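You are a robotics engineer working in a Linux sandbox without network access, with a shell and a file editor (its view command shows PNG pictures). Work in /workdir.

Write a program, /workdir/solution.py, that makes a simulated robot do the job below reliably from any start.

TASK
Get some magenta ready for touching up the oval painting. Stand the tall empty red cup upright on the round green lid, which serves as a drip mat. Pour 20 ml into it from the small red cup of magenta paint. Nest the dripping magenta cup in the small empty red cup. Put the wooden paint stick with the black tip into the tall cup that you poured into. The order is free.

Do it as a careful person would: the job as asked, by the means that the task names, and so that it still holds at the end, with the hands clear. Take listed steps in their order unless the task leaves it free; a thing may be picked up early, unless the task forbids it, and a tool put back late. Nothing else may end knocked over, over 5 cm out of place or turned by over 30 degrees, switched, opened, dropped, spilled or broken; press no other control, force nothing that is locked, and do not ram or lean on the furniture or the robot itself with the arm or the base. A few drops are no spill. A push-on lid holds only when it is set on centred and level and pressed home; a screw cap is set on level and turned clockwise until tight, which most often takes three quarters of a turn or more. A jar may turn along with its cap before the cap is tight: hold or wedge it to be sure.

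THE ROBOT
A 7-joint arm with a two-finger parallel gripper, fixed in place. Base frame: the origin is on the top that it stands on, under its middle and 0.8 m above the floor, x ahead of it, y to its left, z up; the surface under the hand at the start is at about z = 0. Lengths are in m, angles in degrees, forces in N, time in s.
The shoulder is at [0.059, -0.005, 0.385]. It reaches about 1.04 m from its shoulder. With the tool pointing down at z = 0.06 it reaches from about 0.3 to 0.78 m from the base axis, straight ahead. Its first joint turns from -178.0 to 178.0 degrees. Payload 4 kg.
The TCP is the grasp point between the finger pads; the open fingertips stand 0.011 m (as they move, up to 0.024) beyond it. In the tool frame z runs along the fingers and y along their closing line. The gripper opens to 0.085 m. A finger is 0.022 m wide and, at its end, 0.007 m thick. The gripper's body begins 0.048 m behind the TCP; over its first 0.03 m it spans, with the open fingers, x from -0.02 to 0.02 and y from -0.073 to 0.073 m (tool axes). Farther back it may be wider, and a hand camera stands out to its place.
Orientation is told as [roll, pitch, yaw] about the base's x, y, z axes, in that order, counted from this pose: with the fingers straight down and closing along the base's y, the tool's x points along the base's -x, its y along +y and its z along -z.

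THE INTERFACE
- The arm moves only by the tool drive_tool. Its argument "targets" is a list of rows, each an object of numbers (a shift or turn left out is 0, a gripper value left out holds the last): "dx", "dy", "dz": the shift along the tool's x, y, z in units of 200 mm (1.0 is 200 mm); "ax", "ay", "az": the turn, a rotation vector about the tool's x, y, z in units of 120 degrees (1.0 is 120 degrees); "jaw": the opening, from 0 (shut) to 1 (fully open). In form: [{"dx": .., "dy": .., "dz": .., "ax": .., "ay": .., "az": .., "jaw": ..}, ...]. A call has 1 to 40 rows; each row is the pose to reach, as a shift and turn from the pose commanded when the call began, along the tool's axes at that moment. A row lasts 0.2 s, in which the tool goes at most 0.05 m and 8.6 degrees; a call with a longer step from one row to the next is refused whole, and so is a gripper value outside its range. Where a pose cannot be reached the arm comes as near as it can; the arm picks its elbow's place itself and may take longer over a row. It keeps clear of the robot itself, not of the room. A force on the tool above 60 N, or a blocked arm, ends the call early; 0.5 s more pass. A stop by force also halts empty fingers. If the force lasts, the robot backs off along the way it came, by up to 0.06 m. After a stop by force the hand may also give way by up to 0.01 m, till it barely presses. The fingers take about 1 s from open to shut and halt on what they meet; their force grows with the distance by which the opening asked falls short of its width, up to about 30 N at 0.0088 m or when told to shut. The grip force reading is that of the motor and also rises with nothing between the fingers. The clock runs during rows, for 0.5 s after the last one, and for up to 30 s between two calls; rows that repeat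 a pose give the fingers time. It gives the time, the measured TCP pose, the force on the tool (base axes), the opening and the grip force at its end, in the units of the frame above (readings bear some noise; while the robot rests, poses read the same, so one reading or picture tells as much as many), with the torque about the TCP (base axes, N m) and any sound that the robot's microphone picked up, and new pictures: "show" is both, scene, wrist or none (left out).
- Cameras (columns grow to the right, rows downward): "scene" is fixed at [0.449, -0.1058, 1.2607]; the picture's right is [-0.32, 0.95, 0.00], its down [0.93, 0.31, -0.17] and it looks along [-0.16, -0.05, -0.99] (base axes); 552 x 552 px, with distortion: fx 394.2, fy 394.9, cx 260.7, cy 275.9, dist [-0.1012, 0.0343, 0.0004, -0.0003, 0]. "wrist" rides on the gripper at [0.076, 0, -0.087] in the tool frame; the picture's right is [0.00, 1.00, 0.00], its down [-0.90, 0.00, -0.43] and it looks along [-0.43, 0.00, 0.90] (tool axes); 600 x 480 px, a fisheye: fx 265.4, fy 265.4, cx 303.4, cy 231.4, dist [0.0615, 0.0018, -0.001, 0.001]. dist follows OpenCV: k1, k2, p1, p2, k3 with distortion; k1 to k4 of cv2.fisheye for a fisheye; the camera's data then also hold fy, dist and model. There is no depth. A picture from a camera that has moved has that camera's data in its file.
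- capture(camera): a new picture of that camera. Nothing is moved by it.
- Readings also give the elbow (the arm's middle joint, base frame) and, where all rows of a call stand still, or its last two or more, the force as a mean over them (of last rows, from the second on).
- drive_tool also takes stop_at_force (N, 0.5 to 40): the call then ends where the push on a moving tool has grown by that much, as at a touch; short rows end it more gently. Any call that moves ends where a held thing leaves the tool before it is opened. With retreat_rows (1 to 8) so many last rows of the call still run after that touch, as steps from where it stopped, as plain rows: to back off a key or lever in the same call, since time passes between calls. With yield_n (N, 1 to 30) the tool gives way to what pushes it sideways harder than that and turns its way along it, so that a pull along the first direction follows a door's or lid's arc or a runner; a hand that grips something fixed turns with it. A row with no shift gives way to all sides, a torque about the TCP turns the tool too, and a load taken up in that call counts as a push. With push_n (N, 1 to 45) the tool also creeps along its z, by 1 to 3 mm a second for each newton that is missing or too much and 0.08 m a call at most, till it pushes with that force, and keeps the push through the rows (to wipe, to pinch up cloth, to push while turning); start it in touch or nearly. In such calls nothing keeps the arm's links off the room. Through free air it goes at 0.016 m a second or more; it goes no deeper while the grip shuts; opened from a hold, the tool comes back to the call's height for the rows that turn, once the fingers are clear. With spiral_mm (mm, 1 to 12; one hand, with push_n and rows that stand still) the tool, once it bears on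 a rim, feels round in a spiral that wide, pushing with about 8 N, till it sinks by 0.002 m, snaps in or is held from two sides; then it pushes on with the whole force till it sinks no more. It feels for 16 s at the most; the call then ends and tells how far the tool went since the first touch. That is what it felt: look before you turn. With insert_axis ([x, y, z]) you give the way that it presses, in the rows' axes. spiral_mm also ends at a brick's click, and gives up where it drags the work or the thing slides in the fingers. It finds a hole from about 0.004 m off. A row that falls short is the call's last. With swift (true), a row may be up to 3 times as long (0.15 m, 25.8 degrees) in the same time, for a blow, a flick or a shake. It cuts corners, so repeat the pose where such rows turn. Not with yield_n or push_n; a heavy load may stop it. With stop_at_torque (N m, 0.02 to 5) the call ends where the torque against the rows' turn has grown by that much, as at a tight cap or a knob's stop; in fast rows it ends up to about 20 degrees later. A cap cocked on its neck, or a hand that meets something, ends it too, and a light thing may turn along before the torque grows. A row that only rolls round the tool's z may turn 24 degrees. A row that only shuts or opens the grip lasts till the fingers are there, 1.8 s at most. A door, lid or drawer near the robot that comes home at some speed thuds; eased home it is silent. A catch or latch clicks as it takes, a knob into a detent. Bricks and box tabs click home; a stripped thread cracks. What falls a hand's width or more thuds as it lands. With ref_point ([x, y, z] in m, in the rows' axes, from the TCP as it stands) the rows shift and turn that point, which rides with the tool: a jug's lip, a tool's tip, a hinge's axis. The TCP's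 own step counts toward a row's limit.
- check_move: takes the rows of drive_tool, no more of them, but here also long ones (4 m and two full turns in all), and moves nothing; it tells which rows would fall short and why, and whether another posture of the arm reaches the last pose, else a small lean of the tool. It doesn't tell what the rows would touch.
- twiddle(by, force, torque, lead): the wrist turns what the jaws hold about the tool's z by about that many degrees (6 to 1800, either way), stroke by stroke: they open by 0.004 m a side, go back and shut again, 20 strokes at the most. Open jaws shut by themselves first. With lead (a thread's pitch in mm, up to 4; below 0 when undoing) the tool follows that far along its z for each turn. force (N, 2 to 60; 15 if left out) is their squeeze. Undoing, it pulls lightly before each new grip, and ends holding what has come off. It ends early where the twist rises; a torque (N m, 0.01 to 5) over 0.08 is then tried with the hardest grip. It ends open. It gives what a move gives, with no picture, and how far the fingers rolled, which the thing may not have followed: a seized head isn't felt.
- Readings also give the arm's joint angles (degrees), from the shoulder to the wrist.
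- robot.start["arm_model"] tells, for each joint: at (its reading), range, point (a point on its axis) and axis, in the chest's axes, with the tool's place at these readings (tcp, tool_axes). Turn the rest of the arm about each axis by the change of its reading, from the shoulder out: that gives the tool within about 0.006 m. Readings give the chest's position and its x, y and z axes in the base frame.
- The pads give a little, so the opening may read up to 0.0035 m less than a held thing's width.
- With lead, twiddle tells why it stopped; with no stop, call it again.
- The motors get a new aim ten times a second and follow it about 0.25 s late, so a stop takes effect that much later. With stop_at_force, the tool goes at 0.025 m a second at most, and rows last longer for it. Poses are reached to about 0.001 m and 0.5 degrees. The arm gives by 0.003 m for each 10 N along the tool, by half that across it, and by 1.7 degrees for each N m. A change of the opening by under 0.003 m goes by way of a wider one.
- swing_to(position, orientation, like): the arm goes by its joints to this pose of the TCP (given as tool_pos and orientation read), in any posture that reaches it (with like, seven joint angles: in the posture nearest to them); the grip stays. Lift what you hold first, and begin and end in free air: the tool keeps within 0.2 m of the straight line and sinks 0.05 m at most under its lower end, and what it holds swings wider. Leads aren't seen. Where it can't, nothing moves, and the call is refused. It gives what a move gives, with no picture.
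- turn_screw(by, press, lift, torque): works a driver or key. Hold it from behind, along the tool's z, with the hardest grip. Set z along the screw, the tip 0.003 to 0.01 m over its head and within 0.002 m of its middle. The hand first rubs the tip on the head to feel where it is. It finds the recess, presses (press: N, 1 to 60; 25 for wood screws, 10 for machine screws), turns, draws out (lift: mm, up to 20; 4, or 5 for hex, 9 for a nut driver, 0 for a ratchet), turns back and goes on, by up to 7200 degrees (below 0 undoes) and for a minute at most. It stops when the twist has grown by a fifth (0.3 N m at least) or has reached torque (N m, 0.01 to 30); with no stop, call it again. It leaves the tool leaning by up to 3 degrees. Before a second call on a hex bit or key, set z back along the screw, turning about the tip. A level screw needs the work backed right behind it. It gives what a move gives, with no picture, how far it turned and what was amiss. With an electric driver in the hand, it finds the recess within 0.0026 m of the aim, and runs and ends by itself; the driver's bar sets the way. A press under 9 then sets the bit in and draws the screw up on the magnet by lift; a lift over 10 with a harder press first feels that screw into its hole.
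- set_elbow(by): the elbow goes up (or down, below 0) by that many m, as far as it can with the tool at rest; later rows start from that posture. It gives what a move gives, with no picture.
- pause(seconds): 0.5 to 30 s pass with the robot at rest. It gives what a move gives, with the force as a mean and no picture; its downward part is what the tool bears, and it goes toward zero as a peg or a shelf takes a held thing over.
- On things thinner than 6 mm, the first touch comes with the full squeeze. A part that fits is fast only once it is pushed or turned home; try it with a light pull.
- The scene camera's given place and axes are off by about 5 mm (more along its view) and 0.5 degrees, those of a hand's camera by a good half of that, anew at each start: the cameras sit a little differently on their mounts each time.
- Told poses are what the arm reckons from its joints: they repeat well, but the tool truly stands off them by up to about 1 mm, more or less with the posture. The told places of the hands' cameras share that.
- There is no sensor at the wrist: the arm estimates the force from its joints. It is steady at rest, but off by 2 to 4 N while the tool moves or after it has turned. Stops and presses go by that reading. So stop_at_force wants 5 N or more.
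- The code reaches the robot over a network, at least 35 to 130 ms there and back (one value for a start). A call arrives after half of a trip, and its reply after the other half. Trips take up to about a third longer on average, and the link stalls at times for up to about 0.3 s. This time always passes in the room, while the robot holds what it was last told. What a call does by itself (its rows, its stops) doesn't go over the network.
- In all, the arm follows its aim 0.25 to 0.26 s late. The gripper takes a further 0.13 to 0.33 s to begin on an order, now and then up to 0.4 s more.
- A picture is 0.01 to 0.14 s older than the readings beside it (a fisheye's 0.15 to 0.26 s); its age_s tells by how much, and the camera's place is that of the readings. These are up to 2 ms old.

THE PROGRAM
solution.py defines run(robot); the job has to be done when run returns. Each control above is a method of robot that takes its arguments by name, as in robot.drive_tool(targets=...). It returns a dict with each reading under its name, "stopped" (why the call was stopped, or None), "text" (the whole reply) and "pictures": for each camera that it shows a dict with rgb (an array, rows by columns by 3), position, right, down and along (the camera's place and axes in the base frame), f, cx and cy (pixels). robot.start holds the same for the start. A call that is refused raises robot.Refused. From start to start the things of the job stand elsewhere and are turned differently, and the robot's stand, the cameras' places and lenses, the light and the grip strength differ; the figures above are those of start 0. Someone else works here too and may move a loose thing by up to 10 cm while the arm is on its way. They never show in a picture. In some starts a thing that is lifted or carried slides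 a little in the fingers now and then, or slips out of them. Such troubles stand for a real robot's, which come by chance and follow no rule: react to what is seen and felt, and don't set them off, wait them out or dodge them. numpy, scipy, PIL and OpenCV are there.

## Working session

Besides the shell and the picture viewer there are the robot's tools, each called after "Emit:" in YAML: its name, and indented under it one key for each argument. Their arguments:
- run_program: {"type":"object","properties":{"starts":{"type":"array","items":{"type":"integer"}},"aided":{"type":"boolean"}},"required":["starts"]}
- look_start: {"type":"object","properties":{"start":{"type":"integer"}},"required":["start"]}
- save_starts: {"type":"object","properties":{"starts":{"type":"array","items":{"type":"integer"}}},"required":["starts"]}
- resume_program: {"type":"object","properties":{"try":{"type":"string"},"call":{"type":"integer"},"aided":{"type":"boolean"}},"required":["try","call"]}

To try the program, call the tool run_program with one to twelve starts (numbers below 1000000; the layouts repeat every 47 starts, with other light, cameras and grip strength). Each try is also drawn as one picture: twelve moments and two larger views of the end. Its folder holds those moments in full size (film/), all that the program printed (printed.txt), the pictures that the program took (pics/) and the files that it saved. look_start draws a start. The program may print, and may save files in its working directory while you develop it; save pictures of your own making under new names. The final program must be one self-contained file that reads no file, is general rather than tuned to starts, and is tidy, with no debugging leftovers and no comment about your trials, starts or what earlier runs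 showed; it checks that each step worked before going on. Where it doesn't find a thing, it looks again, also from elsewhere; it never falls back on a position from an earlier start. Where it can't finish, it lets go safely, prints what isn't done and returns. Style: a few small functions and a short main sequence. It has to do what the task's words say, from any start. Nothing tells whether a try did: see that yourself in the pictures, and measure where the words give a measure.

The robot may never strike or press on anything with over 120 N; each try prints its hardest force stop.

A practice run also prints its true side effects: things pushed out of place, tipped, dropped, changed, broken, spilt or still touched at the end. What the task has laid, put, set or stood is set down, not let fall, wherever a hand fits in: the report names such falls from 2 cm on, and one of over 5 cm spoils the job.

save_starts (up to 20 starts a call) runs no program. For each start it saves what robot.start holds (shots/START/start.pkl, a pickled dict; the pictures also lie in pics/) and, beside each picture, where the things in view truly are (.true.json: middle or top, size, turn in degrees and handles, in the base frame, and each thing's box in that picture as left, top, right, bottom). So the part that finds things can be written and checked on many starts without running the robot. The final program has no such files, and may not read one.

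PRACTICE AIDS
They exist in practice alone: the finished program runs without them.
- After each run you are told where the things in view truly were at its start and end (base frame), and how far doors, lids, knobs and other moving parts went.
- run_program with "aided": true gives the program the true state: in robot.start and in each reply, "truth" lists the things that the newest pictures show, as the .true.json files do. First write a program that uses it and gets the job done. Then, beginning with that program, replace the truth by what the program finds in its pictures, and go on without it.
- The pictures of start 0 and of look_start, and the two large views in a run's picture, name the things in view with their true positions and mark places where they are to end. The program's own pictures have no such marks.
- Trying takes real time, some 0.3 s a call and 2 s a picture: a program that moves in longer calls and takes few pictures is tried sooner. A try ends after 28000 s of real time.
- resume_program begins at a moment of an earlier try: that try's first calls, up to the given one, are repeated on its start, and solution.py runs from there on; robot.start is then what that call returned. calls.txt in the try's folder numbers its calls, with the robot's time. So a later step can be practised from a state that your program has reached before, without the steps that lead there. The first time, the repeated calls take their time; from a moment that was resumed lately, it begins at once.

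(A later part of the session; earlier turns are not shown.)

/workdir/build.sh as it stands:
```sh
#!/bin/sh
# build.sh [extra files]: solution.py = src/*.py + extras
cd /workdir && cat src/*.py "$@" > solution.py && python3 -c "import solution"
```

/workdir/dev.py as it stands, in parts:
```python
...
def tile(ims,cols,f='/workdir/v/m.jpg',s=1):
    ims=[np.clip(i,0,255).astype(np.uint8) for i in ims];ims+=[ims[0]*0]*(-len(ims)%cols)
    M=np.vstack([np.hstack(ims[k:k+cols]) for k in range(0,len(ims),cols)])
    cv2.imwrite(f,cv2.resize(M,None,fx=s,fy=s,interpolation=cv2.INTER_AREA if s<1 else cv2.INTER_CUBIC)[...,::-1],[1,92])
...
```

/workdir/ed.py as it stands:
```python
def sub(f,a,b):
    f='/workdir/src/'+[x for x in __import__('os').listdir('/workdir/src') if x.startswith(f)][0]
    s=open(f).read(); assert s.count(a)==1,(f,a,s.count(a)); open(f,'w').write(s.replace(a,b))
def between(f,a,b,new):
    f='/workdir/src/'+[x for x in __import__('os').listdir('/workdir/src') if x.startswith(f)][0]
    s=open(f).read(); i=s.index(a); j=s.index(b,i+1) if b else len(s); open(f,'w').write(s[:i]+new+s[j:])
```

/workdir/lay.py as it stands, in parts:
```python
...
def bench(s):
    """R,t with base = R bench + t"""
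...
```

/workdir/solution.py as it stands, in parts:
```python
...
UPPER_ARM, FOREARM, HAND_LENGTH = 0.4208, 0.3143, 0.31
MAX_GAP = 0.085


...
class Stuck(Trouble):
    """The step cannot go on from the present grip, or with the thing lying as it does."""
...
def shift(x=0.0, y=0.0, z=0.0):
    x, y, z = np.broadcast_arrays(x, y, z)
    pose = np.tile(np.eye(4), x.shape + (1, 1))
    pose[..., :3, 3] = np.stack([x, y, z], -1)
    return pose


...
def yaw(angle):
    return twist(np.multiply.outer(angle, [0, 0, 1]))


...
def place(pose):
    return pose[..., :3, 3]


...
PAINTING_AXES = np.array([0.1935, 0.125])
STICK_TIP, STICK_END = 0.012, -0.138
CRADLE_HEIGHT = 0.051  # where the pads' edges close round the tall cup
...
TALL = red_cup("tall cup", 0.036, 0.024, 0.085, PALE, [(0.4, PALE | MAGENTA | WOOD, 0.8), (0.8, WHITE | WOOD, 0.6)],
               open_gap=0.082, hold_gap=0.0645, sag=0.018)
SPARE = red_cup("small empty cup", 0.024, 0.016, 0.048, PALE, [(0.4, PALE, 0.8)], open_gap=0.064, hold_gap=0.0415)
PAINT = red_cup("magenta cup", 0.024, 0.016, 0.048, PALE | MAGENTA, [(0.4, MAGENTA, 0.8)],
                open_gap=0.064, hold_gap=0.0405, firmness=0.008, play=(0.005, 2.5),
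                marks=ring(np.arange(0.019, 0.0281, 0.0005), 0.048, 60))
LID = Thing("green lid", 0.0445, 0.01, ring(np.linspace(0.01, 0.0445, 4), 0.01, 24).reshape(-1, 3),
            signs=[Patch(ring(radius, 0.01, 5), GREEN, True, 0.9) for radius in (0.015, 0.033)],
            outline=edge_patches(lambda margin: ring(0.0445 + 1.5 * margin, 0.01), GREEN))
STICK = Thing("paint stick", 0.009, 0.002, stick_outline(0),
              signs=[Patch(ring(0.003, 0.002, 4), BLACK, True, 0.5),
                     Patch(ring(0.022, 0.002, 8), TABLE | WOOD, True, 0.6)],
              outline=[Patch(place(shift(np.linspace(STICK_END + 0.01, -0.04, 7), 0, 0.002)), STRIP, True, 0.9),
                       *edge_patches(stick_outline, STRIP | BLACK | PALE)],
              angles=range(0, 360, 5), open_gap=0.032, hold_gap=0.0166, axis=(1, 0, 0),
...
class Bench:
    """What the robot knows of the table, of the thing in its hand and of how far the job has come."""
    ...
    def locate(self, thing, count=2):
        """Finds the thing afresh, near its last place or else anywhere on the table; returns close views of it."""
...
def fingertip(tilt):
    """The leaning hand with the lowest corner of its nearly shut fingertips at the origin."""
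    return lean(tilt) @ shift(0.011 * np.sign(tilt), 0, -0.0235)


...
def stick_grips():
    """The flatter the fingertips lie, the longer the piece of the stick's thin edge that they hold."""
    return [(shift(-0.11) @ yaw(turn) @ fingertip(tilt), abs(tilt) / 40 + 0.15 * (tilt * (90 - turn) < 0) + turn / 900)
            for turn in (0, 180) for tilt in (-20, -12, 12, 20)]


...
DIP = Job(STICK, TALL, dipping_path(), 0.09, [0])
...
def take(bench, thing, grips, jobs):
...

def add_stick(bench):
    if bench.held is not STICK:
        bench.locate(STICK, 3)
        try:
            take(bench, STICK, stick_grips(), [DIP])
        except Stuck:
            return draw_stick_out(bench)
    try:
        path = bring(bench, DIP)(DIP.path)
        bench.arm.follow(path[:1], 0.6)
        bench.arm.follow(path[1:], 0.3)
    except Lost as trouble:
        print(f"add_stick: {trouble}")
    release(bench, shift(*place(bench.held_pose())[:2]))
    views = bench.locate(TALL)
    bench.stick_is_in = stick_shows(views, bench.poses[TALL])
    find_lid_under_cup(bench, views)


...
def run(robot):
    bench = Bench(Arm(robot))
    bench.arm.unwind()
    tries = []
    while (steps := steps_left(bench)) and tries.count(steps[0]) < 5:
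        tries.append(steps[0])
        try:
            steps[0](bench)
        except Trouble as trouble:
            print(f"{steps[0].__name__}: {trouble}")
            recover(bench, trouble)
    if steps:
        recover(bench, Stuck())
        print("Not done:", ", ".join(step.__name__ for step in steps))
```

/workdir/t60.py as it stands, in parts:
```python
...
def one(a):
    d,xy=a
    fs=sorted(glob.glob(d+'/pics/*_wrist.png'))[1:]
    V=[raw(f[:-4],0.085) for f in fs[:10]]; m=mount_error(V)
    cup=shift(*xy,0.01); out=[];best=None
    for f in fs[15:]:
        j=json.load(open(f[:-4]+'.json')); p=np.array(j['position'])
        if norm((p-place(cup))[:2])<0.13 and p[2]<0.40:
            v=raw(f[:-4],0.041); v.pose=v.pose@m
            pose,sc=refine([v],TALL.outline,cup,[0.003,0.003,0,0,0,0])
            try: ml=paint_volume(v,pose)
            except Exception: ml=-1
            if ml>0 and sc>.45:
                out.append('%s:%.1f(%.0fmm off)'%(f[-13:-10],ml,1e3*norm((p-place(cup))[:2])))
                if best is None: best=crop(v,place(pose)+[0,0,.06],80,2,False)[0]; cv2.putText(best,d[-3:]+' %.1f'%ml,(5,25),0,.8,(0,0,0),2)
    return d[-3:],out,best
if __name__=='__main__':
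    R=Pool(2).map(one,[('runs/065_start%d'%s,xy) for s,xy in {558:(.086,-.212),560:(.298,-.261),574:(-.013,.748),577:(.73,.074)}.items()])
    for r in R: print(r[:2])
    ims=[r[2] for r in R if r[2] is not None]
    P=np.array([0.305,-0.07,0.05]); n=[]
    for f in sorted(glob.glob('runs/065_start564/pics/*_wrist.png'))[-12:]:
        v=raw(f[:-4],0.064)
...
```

View /workdir/v/m.jpg

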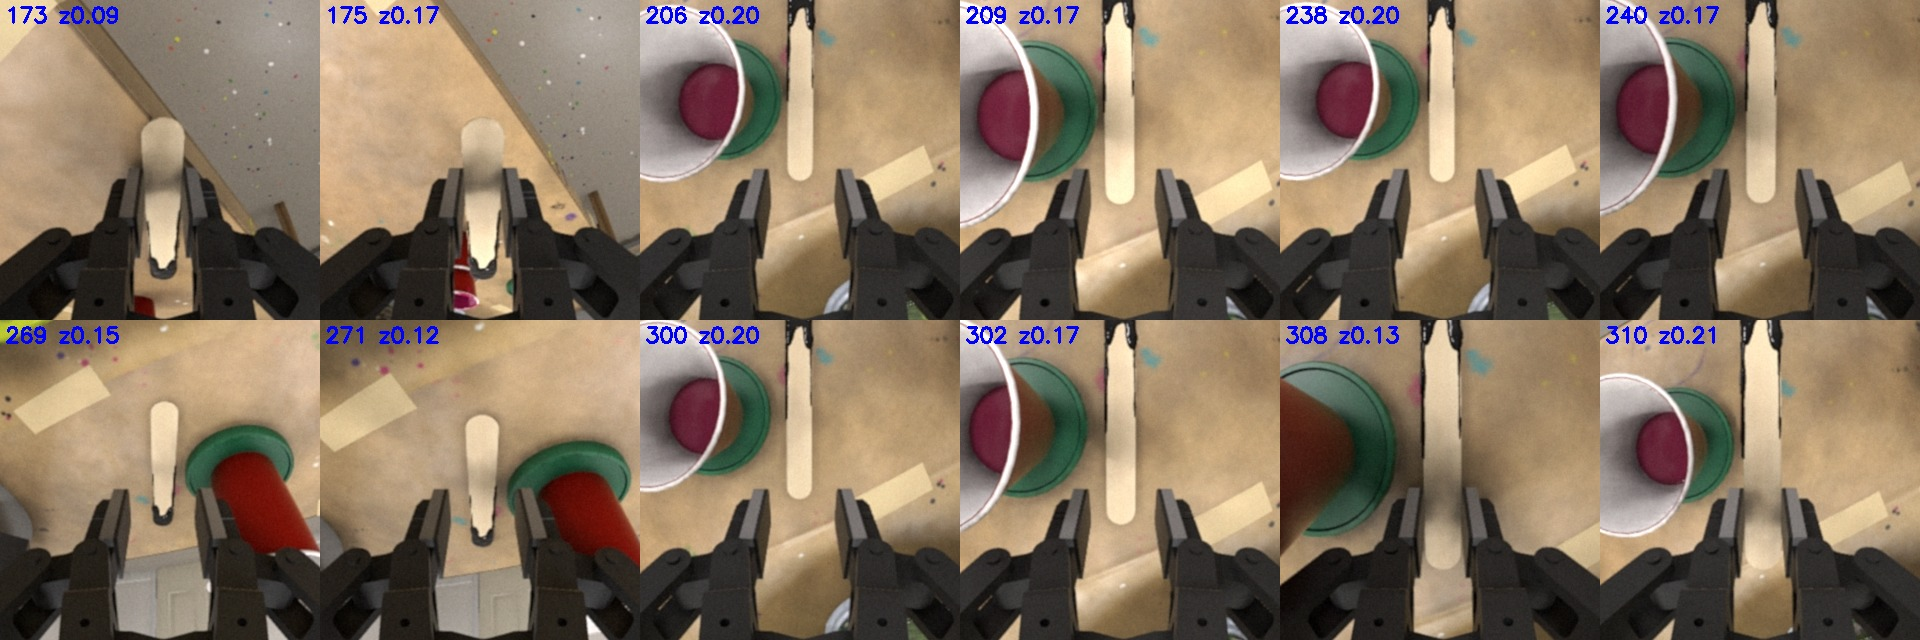

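```bash
cd /workdir && cp -r src src_v10 && PYTHONPATH=. python3 - <<'EOF'
from ed import *
sub('a','''MAX_GAP = 0.085
''','''MAX_GAP = 0.085
''')
sub('d','''STICK_TIP, STICK_END = 0.012, -0.138''','''STICK_TIP, STICK_GRIP, STICK_END = 0.012, -0.11, -0.138''')
sub('g','''    return [(shift(-0.11) @ yaw(turn) @ fingertip(tilt), abs(tilt) / 40 + 0.15 * (tilt * (90 - turn) < 0) + turn / 900)
''','''    return [(shift(STICK_GRIP) @ yaw(turn) @ fingertip(tilt),
             abs(tilt) / 40 + 0.15 * (tilt * (90 - turn) < 0) + turn / 900)
''')
sub('h','''def add_stick(bench):
    if bench.held is not STICK:
        bench.locate(STICK, 3)
        try:
            take(bench, STICK, stick_grips(), [DIP])
        except Stuck:
''','''def take_stick(bench):
    spot = place(bench.poses[STICK] @ shift(STICK_GRIP))
    if LID in bench.poses and norm(spot - place(bench.poses[LID])) < LID.radius + 0.024:
        raise Stuck("no finger fits between the stick and the lid")
    take(bench, STICK, stick_grips(), [DIP])


def add_stick(bench):
    if bench.held is not STICK:
        bench.locate(STICK, 3)
        try:
            take_stick(bench)
        except Stuck:
''')
sub('h','''tries.count(steps[0]) < 5''','''tries.count(steps[0]) < 8''')
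EOF
./build.sh && cp solution.py sol_069.py && diff sol_067.py solution.py
sed -n 150,190p runs/067_start634/calls.txt | awk '{printf "%s %s %s | ", $1,$2,$4} NR%6==0{print ""}'
cat > probe.py <<'EOF'


# probe
_survey = Bench.survey
def survey(b):
    _survey(b)
    b.poses.update({TALL: shift(0.178, -0.27, 0.01), LID: shift(0.176, -0.269), SPARE: shift(0.31, -0.383), PAINT: shift(0.31, -0.384, 0.026)})
    b.paint_is_in = True; b.handled.add(STICK)
    print("stick", STICK in b.poses and place(b.poses[STICK]))
Bench.survey = survey
_slide = slide
def slide(b, thing, spot, travel):
    print("slide", travel); _slide(b, thing, spot, travel)
EOF
```

```text
419c419
< STICK_TIP, STICK_END = 0.012, -0.138
---
> STICK_TIP, STICK_GRIP, STICK_END = 0.012, -0.11, -0.138
956c956,957
<     return [(shift(-0.11) @ yaw(turn) @ fingertip(tilt), abs(tilt) / 40 + 0.15 * (tilt * (90 - turn) < 0) + turn / 900)
---
>     return [(shift(STICK_GRIP) @ yaw(turn) @ fingertip(tilt),
>              abs(tilt) / 40 + 0.15 * (tilt * (90 - turn) < 0) + turn / 900)
1304a1306,1312
> def take_stick(bench):
>     spot = place(bench.poses[STICK] @ shift(STICK_GRIP))
>     if LID in bench.poses and norm(spot - place(bench.poses[LID])) < LID.radius + 0.024:
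>         raise Stuck("no finger fits between the stick and the lid")
>     take(bench, STICK, stick_grips(), [DIP])
> 
> 
1309c1317
<             take(bench, STICK, stick_grips(), [DIP])
---
>             take_stick(bench)
1357c1365
<     while (steps := steps_left(bench)) and tries.count(steps[0]) < 5:
---
>     while (steps := steps_left(bench)) and tries.count(steps[0]) < 8:
150 333.9 drive_tool | 151 335.1 drive_tool | 152 336.6 pause | 153 339.0 drive_tool | 154 339.1 check_move | 155 342.7 drive_tool | 
156 342.8 capture | 157 342.9 check_move | 158 345.4 drive_tool | 159 345.5 capture | 160 350.2 swing_to | 161 350.3 check_move | 
162 352.9 drive_tool | 163 353.0 capture | 164 353.1 check_move | 165 356.8 drive_tool | 166 356.9 capture | 167 356.9 check_move | 
168 358.9 drive_tool | 169 359.0 capture | 170 363.3 swing_to | 171 365.4 drive_tool | 172 366.9 pause | 173 367.5 check_move | 
174 371.4 drive_tool | 175 371.5 capture | 176 373.4 drive_tool | 177 373.5 capture | 178 376.5 drive_tool | 179 377.9 drive_tool | 
180 379.1 drive_tool | 181 380.2 drive_tool | 182 381.8 pause | 183 383.0 drive_tool | 184 384.5 pause | 185 386.9 drive_tool | 
186 389.5 drive_tool | 187 391.0 drive_tool | 188 392.6 pause | 189 399.3 swing_to | 190 399.4 check_move | 
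```

```bash
cd /workdir && ./build.sh probe.py
```

```text
(no output)
```

Emit:
resume_program:
  try: "067_start634"
  call: 160

```text
start 634: the program ran to its end; ended at 596 s after 124 calls; force stops 0; side effects: none; picture: runs/068_start634/film.png
truly, at the start (base frame, m): mixing cup middle [0.909, -0.177, 0.043], turned -171.0 degrees; tub lid middle [0.176, -0.269, 0.005], turned 42.0 degrees; cup of magenta paint middle [0.71, 0.004, 0.024], turned 48.0 degrees; spare paint cup middle [0.311, -0.385, 0.024], turned -142.0 degrees; paint stick middle [0.309, -0.523, 0.001], turned 11.0 degrees
truly, at the end (base frame, m): mixing cup middle [0.179, -0.269, 0.053], turned 40.0 degrees; tub lid middle [0.176, -0.269, 0.005], turned 42.0 degrees; cup of magenta paint middle [0.31, -0.384, 0.051], turned -70.0 degrees; spare paint cup middle [0.31, -0.383, 0.024], turned -144.0 degrees; paint stick middle [0.197, -0.264, 0.078], turned 105.0 degrees
truly, parts that move: blower switch slides from 0 (shut) to 9 (open) mm: 0 at the start, 0 to 0 on the way, 0 at the end; medium pump slides from 0 (shut) to 13 (open) mm: -0 at the start, -0 to -0 on the way, -0 at the end; small spray bottle trigger turns from 0 (shut) to 20 (open) degrees: -0 at the start, -0 to -0 on the way, -0 at the end; kitchen scale tare button slides from 0 (shut) to 2 (open) mm: -0 at the start, -0 to -0 on the way, -0 at the end; dial turns from 0 (shut) to 355 (open) degrees: 0 at the start, 0 to 0 on the way, 0 at the end; spinner platter turns from 0 (shut) to 360 (open) degrees: 0 at the start, 0 to 0 on the way, 0 at the end; spinner knob turns from 0 (shut) to 90 (open) degrees: 0 at the start, 0 to 0 on the way, 0 at the end
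stick [ 0.08393112 -0.24170509  0.        ]
slide [-1.10000000e-01  1.34711148e-17  0.00000000e+00]
slide [-0.09526279 -0.055       0.        ]
```

```bash
cd /workdir && ./build.sh && cmp solution.py sol_069.py
```

```text
(no output)
```

Emit:
run_program:
  starts: [635,636,637,638,639,640,641,642,643,644]

```text
start 635: the program ran to its end; ended at 444 s after 236 calls; force stops 0; side effects: none; picture: runs/069_start635/film.png
truly, at the start (base frame, m): mixing cup middle [0.947, -0.152, 0.043], turned -77.0 degrees; tub lid middle [0.369, -0.31, 0.005], turned -70.0 degrees; cup of magenta paint middle [0.507, -0.261, 0.024], turned 48.0 degrees; spare paint cup middle [0.531, -0.45, 0.024], turned 17.0 degrees; paint stick middle [0.519, -0.585, 0.001], turned -56.0 degrees; oval painting middle [0.382, 0.003, 0.063], turned -60.0 degrees; cup of black paint middle [0.587, -0.325, 0.043], turned -45.0 degrees; cup of purple paint middle [0.654, -0.237, 0.024], turned -114.0 degrees; yoghurt pot middle [0.594, 0.074, 0.03], turned 98.0 degrees; cup of yellow paint middle [0.714, -0.17, 0.024], turned -115.0 degrees
truly, at the end (base frame, m): mixing cup middle [0.367, -0.31, 0.053], turned -56.0 degrees; tub lid middle [0.369, -0.31, 0.005], turned -70.0 degrees; cup of magenta paint middle [0.53, -0.453, 0.052], turned 118.0 degrees; spare paint cup middle [0.53, -0.453, 0.024], turned 17.0 degrees; paint stick middle [0.379, -0.297, 0.078], turned 139.0 degrees; yoghurt pot middle [0.343, -0.049, 0.03], turned -145.0 degrees; oval painting middle [0.382, 0.003, 0.063], turned -60.0 degrees
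truly, parts that move: blower switch slides from 0 (shut) to 9 (open) mm: 0 at the start, 0 to 0 on the way, 0 at the end; spinner platter turns from 0 (shut) to 360 (open) degrees: 0 at the start, 0 to 0 on the way, 0 at the end; spinner knob turns from 0 (shut) to 90 (open) degrees: 0 at the start, 0 to 0 on the way, 0 at the end; medium pump slides from 0 (shut) to 13 (open) mm: -0 at the start, -0 to -0 on the way, -0 at the end; small spray bottle trigger turns from 0 (shut) to 20 (open) degrees: -0 at the start, -0 to -0 on the way, -0 at the end; kitchen scale tare button slides from 0 (shut) to 2 (open) mm: -0 at the start, -0 to -0 on the way, -0 at the end; dial turns from 0 (shut) to 355 (open) degrees: 0 at the start, 0 to 0 on the way, 0 at the end
stand_tall_cup: the tall cup is no longer where it was

start 636: the program ran to its end; ended at 333 s after 162 calls; force stops 0; side effects: none; picture: runs/069_start636/film.png
truly, at the start (base frame, m): mixing cup middle [0.101, -0.398, 0.043], turned 3.0 degrees; tub lid middle [0.721, -0.015, 0.005], turned -143.0 degrees; cup of magenta paint middle [0.441, -0.4, 0.024], turned 118.0 degrees; spare paint cup middle [0.466, -0.217, 0.024], turned -6.0 degrees; paint stick middle [0.362, -0.076, 0.001], turned 72.0 degrees; oval painting middle [0.682, -0.273, 0.063], turned 165.0 degrees; cup of black paint middle [0.305, -0.185, 0.043], turned 180.0 degrees
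truly, at the end (base frame, m): mixing cup middle [0.717, -0.016, 0.053], turned -117.0 degrees; tub lid middle [0.721, -0.015, 0.005], turned -143.0 degrees; cup of magenta paint middle [0.464, -0.218, 0.051], turned 97.0 degrees; spare paint cup middle [0.464, -0.218, 0.024], turned -6.0 degrees; paint stick middle [0.734, -0.025, 0.078], turned 63.0 degrees; oval painting middle [0.682, -0.273, 0.063], turned 165.0 degrees; cup of black paint middle [0.305, -0.185, 0.043], turned 180.0 degrees; cup of purple paint middle [0.32, -0.295, 0.024], turned 111.0 degrees; yoghurt pot middle [0.583, -0.473, 0.03], turned -37.0 degrees; cup of yellow paint middle [0.325, -0.385, 0.024], turned 110.0 degrees
truly, parts that move: medium pump slides from 0 (shut) to 13 (open) mm: -0 at the start, -0 to -0 on the way, -0 at the end; dial turns from 0 (shut) to 355 (open) degrees: 0 at the start, 0 to 0 on the way, 0 at the end; kitchen scale tare button slides from 0 (shut) to 2 (open) mm: -0 at the start, -0 to -0 on the way, -0 at the end; small spray bottle trigger turns from 0 (shut) to 20 (open) degrees: -0 at the start, -0 to -0 on the way, -0 at the end

start 637: the program ran to its end; ended at 402 s after 179 calls; force stops 0; side effects: none; picture: runs/069_start637/film.png
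truly, at the start (base frame, m): mixing cup middle [0.41, -0.463, 0.043], turned 25.0 degrees; tub lid middle [0.032, 0.254, 0.005], turned -64.0 degrees; cup of magenta paint middle [0.397, -0.103, 0.024], turned -22.0 degrees; spare paint cup middle [0.03, -0.241, 0.024], turned -38.0 degrees; paint stick middle [-0.075, -0.39, 0.001], turned -46.0 degrees; small spray bottle trigger middle [0.299, -0.55, 0.18], turned to -0.0 degrees (shut 0.0, open 20.0); small spray bottle middle [0.33, -0.55, 0.112], turned 0.0 degrees; kitchen scale middle [0.24, -0.37, 0.009], turned -90.0 degrees; dial middle [0.18, -0.54, 0.048], turned to 0.0 degrees (shut 0.0, open 355.0); kitchen scale tare button middle [0.154, -0.425, 0.019], slid to -0.0 (shut 0.0, open 0.002); kitchen timer middle [0.18, -0.54, 0.017], turned -80.0 degrees; cup of black paint middle [0.185, -0.195, 0.043], turned -90.0 degrees; cup of purple paint middle [0.295, -0.18, 0.024], turned -159.0 degrees; medium pump middle [0.6, -0.51, 0.196], slid to -0.0 (shut 0.0, open 0.013); cup of yellow paint middle [0.385, -0.175, 0.024], turned -160.0 degrees
truly, at the end (base frame, m): mixing cup middle [0.031, 0.256, 0.053], turned -33.0 degrees; tub lid middle [0.032, 0.254, 0.005], turned -64.0 degrees; cup of magenta paint middle [0.029, -0.241, 0.053], turned -162.0 degrees; spare paint cup middle [0.029, -0.241, 0.024], turned -38.0 degrees; paint stick middle [0.013, 0.261, 0.078], turned -105.0 degrees; mouth tube middle [0.271, 0.522, 0.011], turned -86.0 degrees; wet coaster middle [0.245, 0.705, 0.063], turned 110.0 degrees; oval painting middle [0.273, 0.182, 0.063], turned -105.0 degrees; yoghurt pot middle [0.245, 0.705, 0.03], turned 30.0 degrees; blower cord middle [0.186, 0.708, 0.006]
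truly, parts that move: small spray bottle trigger turns from 0 (shut) to 20 (open) degrees: -0 at the start, -0 to -0 on the way, -0 at the end; dial turns from 0 (shut) to 355 (open) degrees: 0 at the start, 0 to 0 on the way, 0 at the end; kitchen scale tare button slides from 0 (shut) to 2 (open) mm: -0 at the start, -0 to -0 on the way, -0 at the end; medium pump slides from 0 (shut) to 13 (open) mm: -0 at the start, -0 to -0 on the way, -0 at the end; blower switch slides from 0 (shut) to 9 (open) mm: 0 at the start, 0 to 0 on the way, 0 at the end

start 638: the program ran to its end; ended at 313 s after 161 calls; force stops 0; side effects: none; picture: runs/069_start638/film.png
truly, at the start (base frame, m): mixing cup middle [0.863, -0.233, 0.043], turned 110.0 degrees; tub lid middle [0.335, -0.208, 0.005], turned 129.0 degrees; cup of magenta paint middle [0.57, -0.109, 0.024], turned -76.0 degrees; spare paint cup middle [0.459, -0.402, 0.024], turned -138.0 degrees; paint stick middle [0.211, -0.323, 0.001], turned -16.0 degrees; oval painting middle [0.347, 0.039, 0.063], turned -60.0 degrees; yoghurt pot middle [0.558, 0.11, 0.03], turned 98.0 degrees; yoghurt pot middle [0.526, 0.239, 0.03], turned 161.0 degrees; cup of purple paint middle [0.619, -0.202, 0.024], turned -114.0 degrees; cup of yellow paint middle [0.679, -0.134, 0.024], turned -115.0 degrees; cup of black paint middle [0.552, -0.29, 0.043], turned -45.0 degrees
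truly, at the end (base frame, m): mixing cup middle [0.336, -0.211, 0.053], turned 131.0 degrees; tub lid middle [0.335, -0.208, 0.005], turned 129.0 degrees; cup of magenta paint middle [0.459, -0.403, 0.052], turned -73.0 degrees; spare paint cup middle [0.459, -0.403, 0.024], turned -138.0 degrees; paint stick middle [0.353, -0.206, 0.078], turned 108.0 degrees
truly, parts that move: blower switch slides from 0 (shut) to 9 (open) mm: 0 at the start, 0 to 0 on the way, 0 at the end; spinner platter turns from 0 (shut) to 360 (open) degrees: 0 at the start, 0 to 0 on the way, 0 at the end; medium pump slides from 0 (shut) to 13 (open) mm: -0 at the start, -0 to -0 on the way, -0 at the end; small spray bottle trigger turns from 0 (shut) to 20 (open) degrees: -0 at the start, -0 to -0 on the way, -0 at the end; kitchen scale tare button slides from 0 (shut) to 2 (open) mm: -0 at the start, -0 to -0 on the way, -0 at the end; dial turns from 0 (shut) to 355 (open) degrees: 0 at the start, 0 to 0 on the way, 0 at the end

start 639: the program ran to its end; ended at 383 s after 195 calls; force stops 0; side effects: none; picture: runs/069_start639/film.png
truly, at the start (base frame, m): mixing cup middle [0.897, -0.105, 0.043], turned 43.0 degrees; tub lid middle [0.492, -0.171, 0.005], turned 57.0 degrees; cup of magenta paint middle [0.649, -0.012, 0.024], turned 26.0 degrees; spare paint cup middle [0.499, -0.369, 0.024], turned -136.0 degrees; paint stick middle [0.417, -0.491, 0.001], turned -145.0 degrees; cup of purple paint middle [0.619, -0.201, 0.024], turned -114.0 degrees; cup of black paint middle [0.552, -0.29, 0.043], turned -45.0 degrees; oval painting middle [0.347, 0.039, 0.063], turned -60.0 degrees; cup of yellow paint middle [0.679, -0.134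, 0.024], turned -115.0 degrees; yoghurt pot middle [0.558, 0.11, 0.03], turned 98.0 degrees
truly, at the end (base frame, m): mixing cup middle [0.495, -0.169, 0.053], turned -16.0 degrees; tub lid middle [0.492, -0.171, 0.005], turned 57.0 degrees; cup of magenta paint middle [0.499, -0.369, 0.051], turned -59.0 degrees; spare paint cup middle [0.499, -0.369, 0.024], turned -136.0 degrees; paint stick middle [0.512, -0.164, 0.078], turned 107.0 degrees; cup of black paint middle [0.552, -0.29, 0.043], turned -45.0 degrees; oval painting middle [0.347, 0.039, 0.063], turned -60.0 degrees; cup of purple paint middle [0.619, -0.201, 0.024], turned -114.0 degrees
truly, parts that move: blower switch slides from 0 (shut) to 9 (open) mm: 0 at the start, 0 to 0 on the way, 0 at the end; spinner platter turns from 0 (shut) to 360 (open) degrees: 0 at the start, 0 to 0 on the way, 0 at the end; kitchen scale tare button slides from 0 (shut) to 2 (open) mm: -0 at the start, -0 to -0 on the way, -0 at the end; medium pump slides from 0 (shut) to 13 (open) mm: -0 at the start, -0 to -0 on the way, -0 at the end; small spray bottle trigger turns from 0 (shut) to 20 (open) degrees: -0 at the start, -0 to -0 on the way, -0 at the end; dial turns from 0 (shut) to 355 (open) degrees: 0 at the start, 0 to 0 on the way, 0 at the end
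add_stick: stopped in row 7: the held thing left the tool; the commanded pose is now the measured one

start 640: the program ran to its end; ended at 320 s after 159 calls; force stops 0; side effects: none; picture: runs/069_start640/film.png
truly, at the start (base frame, m): mixing cup middle [0.829, -0.164, 0.043], turned 41.0 degrees; tub lid middle [0.275, -0.404, 0.005], turned -124.0 degrees; cup of magenta paint middle [0.491, -0.138, 0.024], turned 111.0 degrees; spare paint cup middle [0.387, -0.213, 0.024], turned -119.0 degrees; paint stick middle [0.48, -0.446, 0.001], turned -108.0 degrees
truly, at the end (base frame, m): mixing cup middle [0.276, -0.402, 0.053], turned -100.0 degrees; tub lid middle [0.275, -0.404, 0.005], turned -124.0 degrees; cup of magenta paint middle [0.385, -0.215, 0.052], turned 161.0 degrees; spare paint cup middle [0.385, -0.215, 0.024], turned -120.0 degrees; paint stick middle [0.293, -0.394, 0.078], turned 117.0 degrees
truly, parts that move: blower switch slides from 0 (shut) to 9 (open) mm: 0 at the start, 0 to 0 on the way, 0 at the end; spinner platter turns from 0 (shut) to 360 (open) degrees: 0 at the start, 0 to 0 on the way, 0 at the end; kitchen scale tare button slides from 0 (shut) to 2 (open) mm: -0 at the start, -0 to -0 on the way, -0 at the end; medium pump slides from 0 (shut) to 13 (open) mm: -0 at the start, -0 to -0 on the way, -0 at the end; small spray bottle trigger turns from 0 (shut) to 20 (open) degrees: -0 at the start, -0 to -0 on the way, -0 at the end; dial turns from 0 (shut) to 355 (open) degrees: 0 at the start, 0 to 0 on the way, 0 at the end

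start 641: the program ran to its end; ended at 326 s after 160 calls; force stops 0; side effects: none; picture: runs/069_start641/film.png
truly, at the start (base frame, m): mixing cup middle [0.89, -0.225, 0.043], turned -11.0 degrees; tub lid middle [0.308, -0.372, 0.005], turned -176.0 degrees; cup of magenta paint middle [0.504, -0.203, 0.024], turned -82.0 degrees; spare paint cup middle [0.319, -0.22, 0.024], turned 121.0 degrees; paint stick middle [0.388, -0.508, 0.001], turned 75.0 degrees; oval painting middle [0.347, -0.032, 0.063], turned -60.0 degrees; cup of purple paint middle [0.619, -0.272, 0.024], turned -114.0 degrees; cup of yellow paint middle [0.679, -0.205, 0.024], turned -115.0 degrees; cup of black paint middle [0.552, -0.36, 0.043], turned -45.0 degrees; yoghurt pot middle [0.558, 0.039, 0.03], turned 98.0 degrees; sponge middle [0.787, -0.117, 0.016]
truly, at the end (base frame, m): mixing cup middle [0.311, -0.373, 0.053], turned -111.0 degrees; tub lid middle [0.308, -0.372, 0.005], turned -176.0 degrees; cup of magenta paint middle [0.323, -0.22, 0.053], turned 13.0 degrees; spare paint cup middle [0.323, -0.22, 0.024], turned 121.0 degrees; paint stick middle [0.328, -0.379, 0.078], turned 73.0 degrees; yoghurt pot middle [0.308, -0.085, 0.03], turned -145.0 degrees; oval painting middle [0.347, -0.032, 0.063], turned -60.0 degrees
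truly, parts that move: blower switch slides from 0 (shut) to 9 (open) mm: 0 at the start, 0 to 0 on the way, 0 at the end; spinner platter turns from 0 (shut) to 360 (open) degrees: 0 at the start, 0 to 0 on the way, 0 at the end; spinner knob turns from 0 (shut) to 90 (open) degrees: 0 at the start, 0 to 0 on the way, 0 at the end; medium pump slides from 0 (shut) to 13 (open) mm: -0 at the start, -0 to -0 on the way, -0 at the end; small spray bottle trigger turns from 0 (shut) to 20 (open) degrees: -0 at the start, -0 to -0 on the way, -0 at the end; kitchen scale tare button slides from 0 (shut) to 2 (open) mm: -0 at the start, -0 to -0 on the way, -0 at the end; dial turns from 0 (shut) to 355 (open) degrees: 0 at the start, 0 to 0 on the way, 0 at the end

start 642: the program ran to its end; ended at 317 s after 159 calls; force stops 0; side effects: none; picture: runs/069_start642/film.png
truly, at the start (base frame, m): mixing cup middle [0.94, -0.19, 0.043], turned 76.0 degrees; tub lid middle [0.289, -0.381, 0.005], turned -149.0 degrees; cup of magenta paint middle [0.605, -0.148, 0.024], turned -39.0 degrees; spare paint cup middle [0.344, -0.225, 0.024], turned -152.0 degrees; paint stick middle [0.47, -0.444, 0.001], turned -146.0 degrees; cup of black paint middle [0.587, -0.325, 0.043], turned -45.0 degrees; cup of purple paint middle [0.654, -0.237, 0.024], turned -114.0 degrees; oval painting middle [0.382, 0.003, 0.063], turned -60.0 degrees; cup of yellow paint middle [0.714, -0.169, 0.024], turned -115.0 degrees
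truly, at the end (base frame, m): mixing cup middle [0.291, -0.379, 0.053], turned -22.0 degrees; tub lid middle [0.289, -0.381, 0.005], turned -149.0 degrees; cup of magenta paint middle [0.346, -0.226, 0.052], turned 35.0 degrees; spare paint cup middle [0.346, -0.226, 0.024], turned -151.0 degrees; paint stick middle [0.275, -0.389, 0.078], turned -58.0 degrees; yoghurt pot middle [0.343, -0.049, 0.03], turned -145.0 degrees
truly, parts that move: blower switch slides from 0 (shut) to 9 (open) mm: 0 at the start, 0 to 0 on the way, 0 at the end; spinner platter turns from 0 (shut) to 360 (open) degrees: 0 at the start, 0 to 0 on the way, 0 at the end; spinner knob turns from 0 (shut) to 90 (open) degrees: 0 at the start, 0 to 0 on the way, 0 at the end; medium pump slides from 0 (shut) to 13 (open) mm: -0 at the start, -0 to -0 on the way, -0 at the end; small spray bottle trigger turns from 0 (shut) to 20 (open) degrees: -0 at the start, -0 to -0 on the way, -0 at the end; kitchen scale tare button slides from 0 (shut) to 2 (open) mm: -0 at the start, -0 to -0 on the way, -0 at the end; dial turns from 0 (shut) to 355 (open) degrees: 0 at the start, 0 to 0 on the way, 0 at the end

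start 643: the program ran to its end; ended at 331 s after 160 calls; force stops 0; side effects: none; picture: runs/069_start643/film.png
truly, at the start (base frame, m): mixing cup middle [0.146, -0.536, 0.043], turned -161.0 degrees; tub lid middle [0.762, 0.012, 0.005], turned -2.0 degrees; cup of magenta paint middle [0.419, -0.329, 0.024], turned 118.0 degrees; spare paint cup middle [0.264, -0.096, 0.024], turned -2.0 degrees; paint stick middle [0.492, 0.106, 0.001], turned 116.0 degrees; medium pump middle [-0.01, -0.6, 0.196], slid to -0.0 (shut 0.0, open 0.013); kitchen roll middle [0.15, -0.685, 0.115], turned 180.0 degrees; sponge middle [0.311, -0.524, 0.016]; cup of yellow paint middle [0.325, -0.385, 0.024], turned 110.0 degrees; small spray bottle trigger middle [-0.05, -0.299, 0.18], turned to -0.0 degrees (shut 0.0, open 20.0); stick pot middle [0.31, -0.65, 0.049], turned 180.0 degrees; cup of purple paint middle [0.32, -0.295, 0.024], turned 111.0 degrees; medium jug middle [-0.01, -0.62, 0.082], turned -180.0 degrees; small spray bottle middle [-0.05, -0.33, 0.112], turned -90.0 degrees; kitchen scale middle [0.13, -0.24, 0.009], turned 180.0 degrees; cup of black paint middle [0.305, -0.185, 0.043], turned 180.0 degrees
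truly, at the end (base frame, m): mixing cup middle [0.761, 0.011, 0.053], turned -31.0 degrees; tub lid middle [0.762, 0.012, 0.005], turned -2.0 degrees; cup of magenta paint middle [0.265, -0.097, 0.051], turned 138.0 degrees; spare paint cup middle [0.265, -0.097, 0.024], turned -1.0 degrees; paint stick middle [0.776, 0.0, 0.078], turned 57.0 degrees; oval painting middle [0.682, -0.272, 0.063], turned 165.0 degrees; cup of black paint middle [0.305, -0.185, 0.043], turned 180.0 degrees; yoghurt pot middle [0.583, -0.472, 0.03], turned -37.0 degrees
truly, parts that move: medium pump slides from 0 (shut) to 13 (open) mm: -0 at the start, -0 to -0 on the way, -0 at the end; small spray bottle trigger turns from 0 (shut) to 20 (open) degrees: -0 at the start, -0 to -0 on the way, -0 at the end; dial turns from 0 (shut) to 355 (open) degrees: 0 at the start, 0 to 0 on the way, 0 at the end; kitchen scale tare button slides from 0 (shut) to 2 (open) mm: -0 at the start, -0 to -0 on the way, -0 at the end

start 644: the program ran to its end; ended at 326 s after 161 calls; force stops 0; side effects: none; picture: runs/069_start644/film.png
truly, at the start (base frame, m): mixing cup middle [0.878, -0.173, 0.043], turned -11.0 degrees; tub lid middle [0.303, -0.323, 0.005], turned -8.0 degrees; cup of magenta paint middle [0.527, -0.088, 0.024], turned 165.0 degrees; spare paint cup middle [0.413, -0.208, 0.024], turned 83.0 degrees; paint stick middle [0.519, -0.459, 0.001], turned 93.0 degrees
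truly, at the end (base frame, m): mixing cup middle [0.305, -0.324, 0.053], turned -111.0 degrees; tub lid middle [0.303, -0.323, 0.005], turned -8.0 degrees; cup of magenta paint middle [0.414, -0.208, 0.052], turned 180.0 degrees; spare paint cup middle [0.414, -0.208, 0.024], turned 82.0 degrees; paint stick middle [0.323, -0.319, 0.078], turned 106.0 degrees; yoghurt pot middle [0.308, -0.014, 0.03], turned -145.0 degrees
truly, parts that move: blower switch slides from 0 (shut) to 9 (open) mm: 0 at the start, 0 to 0 on the way, 0 at the end; spinner platter turns from 0 (shut) to 360 (open) degrees: 0 at the start, 0 to 0 on the way, 0 at the end; medium pump slides from 0 (shut) to 13 (open) mm: -0 at the start, -0 to -0 on the way, -0 at the end; small spray bottle trigger turns from 0 (shut) to 20 (open) degrees: -0 at the start, -0 to -0 on the way, -0 at the end; kitchen scale tare button slides from 0 (shut) to 2 (open) mm: -0 at the start, -0 to -0 on the way, -0 at the end; dial turns from 0 (shut) to 355 (open) degrees: 0 at the start, 0 to 0 on the way, 0 at the end
```

```bash
cd /workdir
cmp solution.py runs/069_start644/solution.py && echo "delivered file == tested file"; grep -nE "open\(|pickle|truth|probe|import os|json|TODO|start [0-9]" solution.py; grep -n "print(" solution.py
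python3 - <<'EOF'
s=open('t60.py').read()
s=s.replace("<0.13 and p[2]<0.40","<0.095 and 0.2<p[2]<0.40").replace("out.append('%s:%.1f(%.0fmm off)'%(f[-13:-10],ml,1e3*norm((p-place(cup))[:2])))","out.append('%s:%.1f(%.0fmm)'%(f[-13:-10],ml,1e3*norm((p-place(cup))[:2])))")
s=s[:s.index("if __name__")]+'''if __name__=='__main__':
    T={635:(.367,-.31),636:(.717,-.016),637:(.031,.256),638:(.336,-.211),639:(.495,-.169),640:(.276,-.402),641:(.311,-.373),642:(.291,-.379),643:(.761,.011),644:(.305,-.324)}
    R=Pool(2).map(one,[('runs/069_start%d'%s,xy) for s,xy in T.items()])
    for r in R: print(r[:2])
    tile([r[2] for r in R if r[2] is not None],5)
'''
open('t64.py','w').write(s)
EOF
timeout 200 python3 t64.py
```

```text
delivered file == tested file
1325:        print(f"add_stick: {trouble}")
1355:        print(f"While getting clear: {further}")
1370:            print(f"{steps[0].__name__}: {trouble}")
1374:        print("Not done:", ", ".join(step.__name__ for step in steps))
('635', ['159:19.8(18mm)'])
('636', ['129:42.3(91mm)', '138:19.6(13mm)'])
('637', ['152:19.2(86mm)', '198:18.2(58mm)'])
('638', ['135:19.3(3mm)', '149:16.7(42mm)', '176:17.7(86mm)'])
('639', ['134:20.1(17mm)', '196:17.5(47mm)', '216:18.9(85mm)'])
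('640', ['134:18.7(17mm)', '151:15.8(82mm)'])
('641', ['134:20.5(17mm)', '176:19.1(86mm)'])
('642', ['125:2.2(93mm)', '134:18.7(16mm)', '152:15.8(85mm)'])
('643', ['135:21.4(43mm)'])
('644', ['134:17.9(19mm)'])
```

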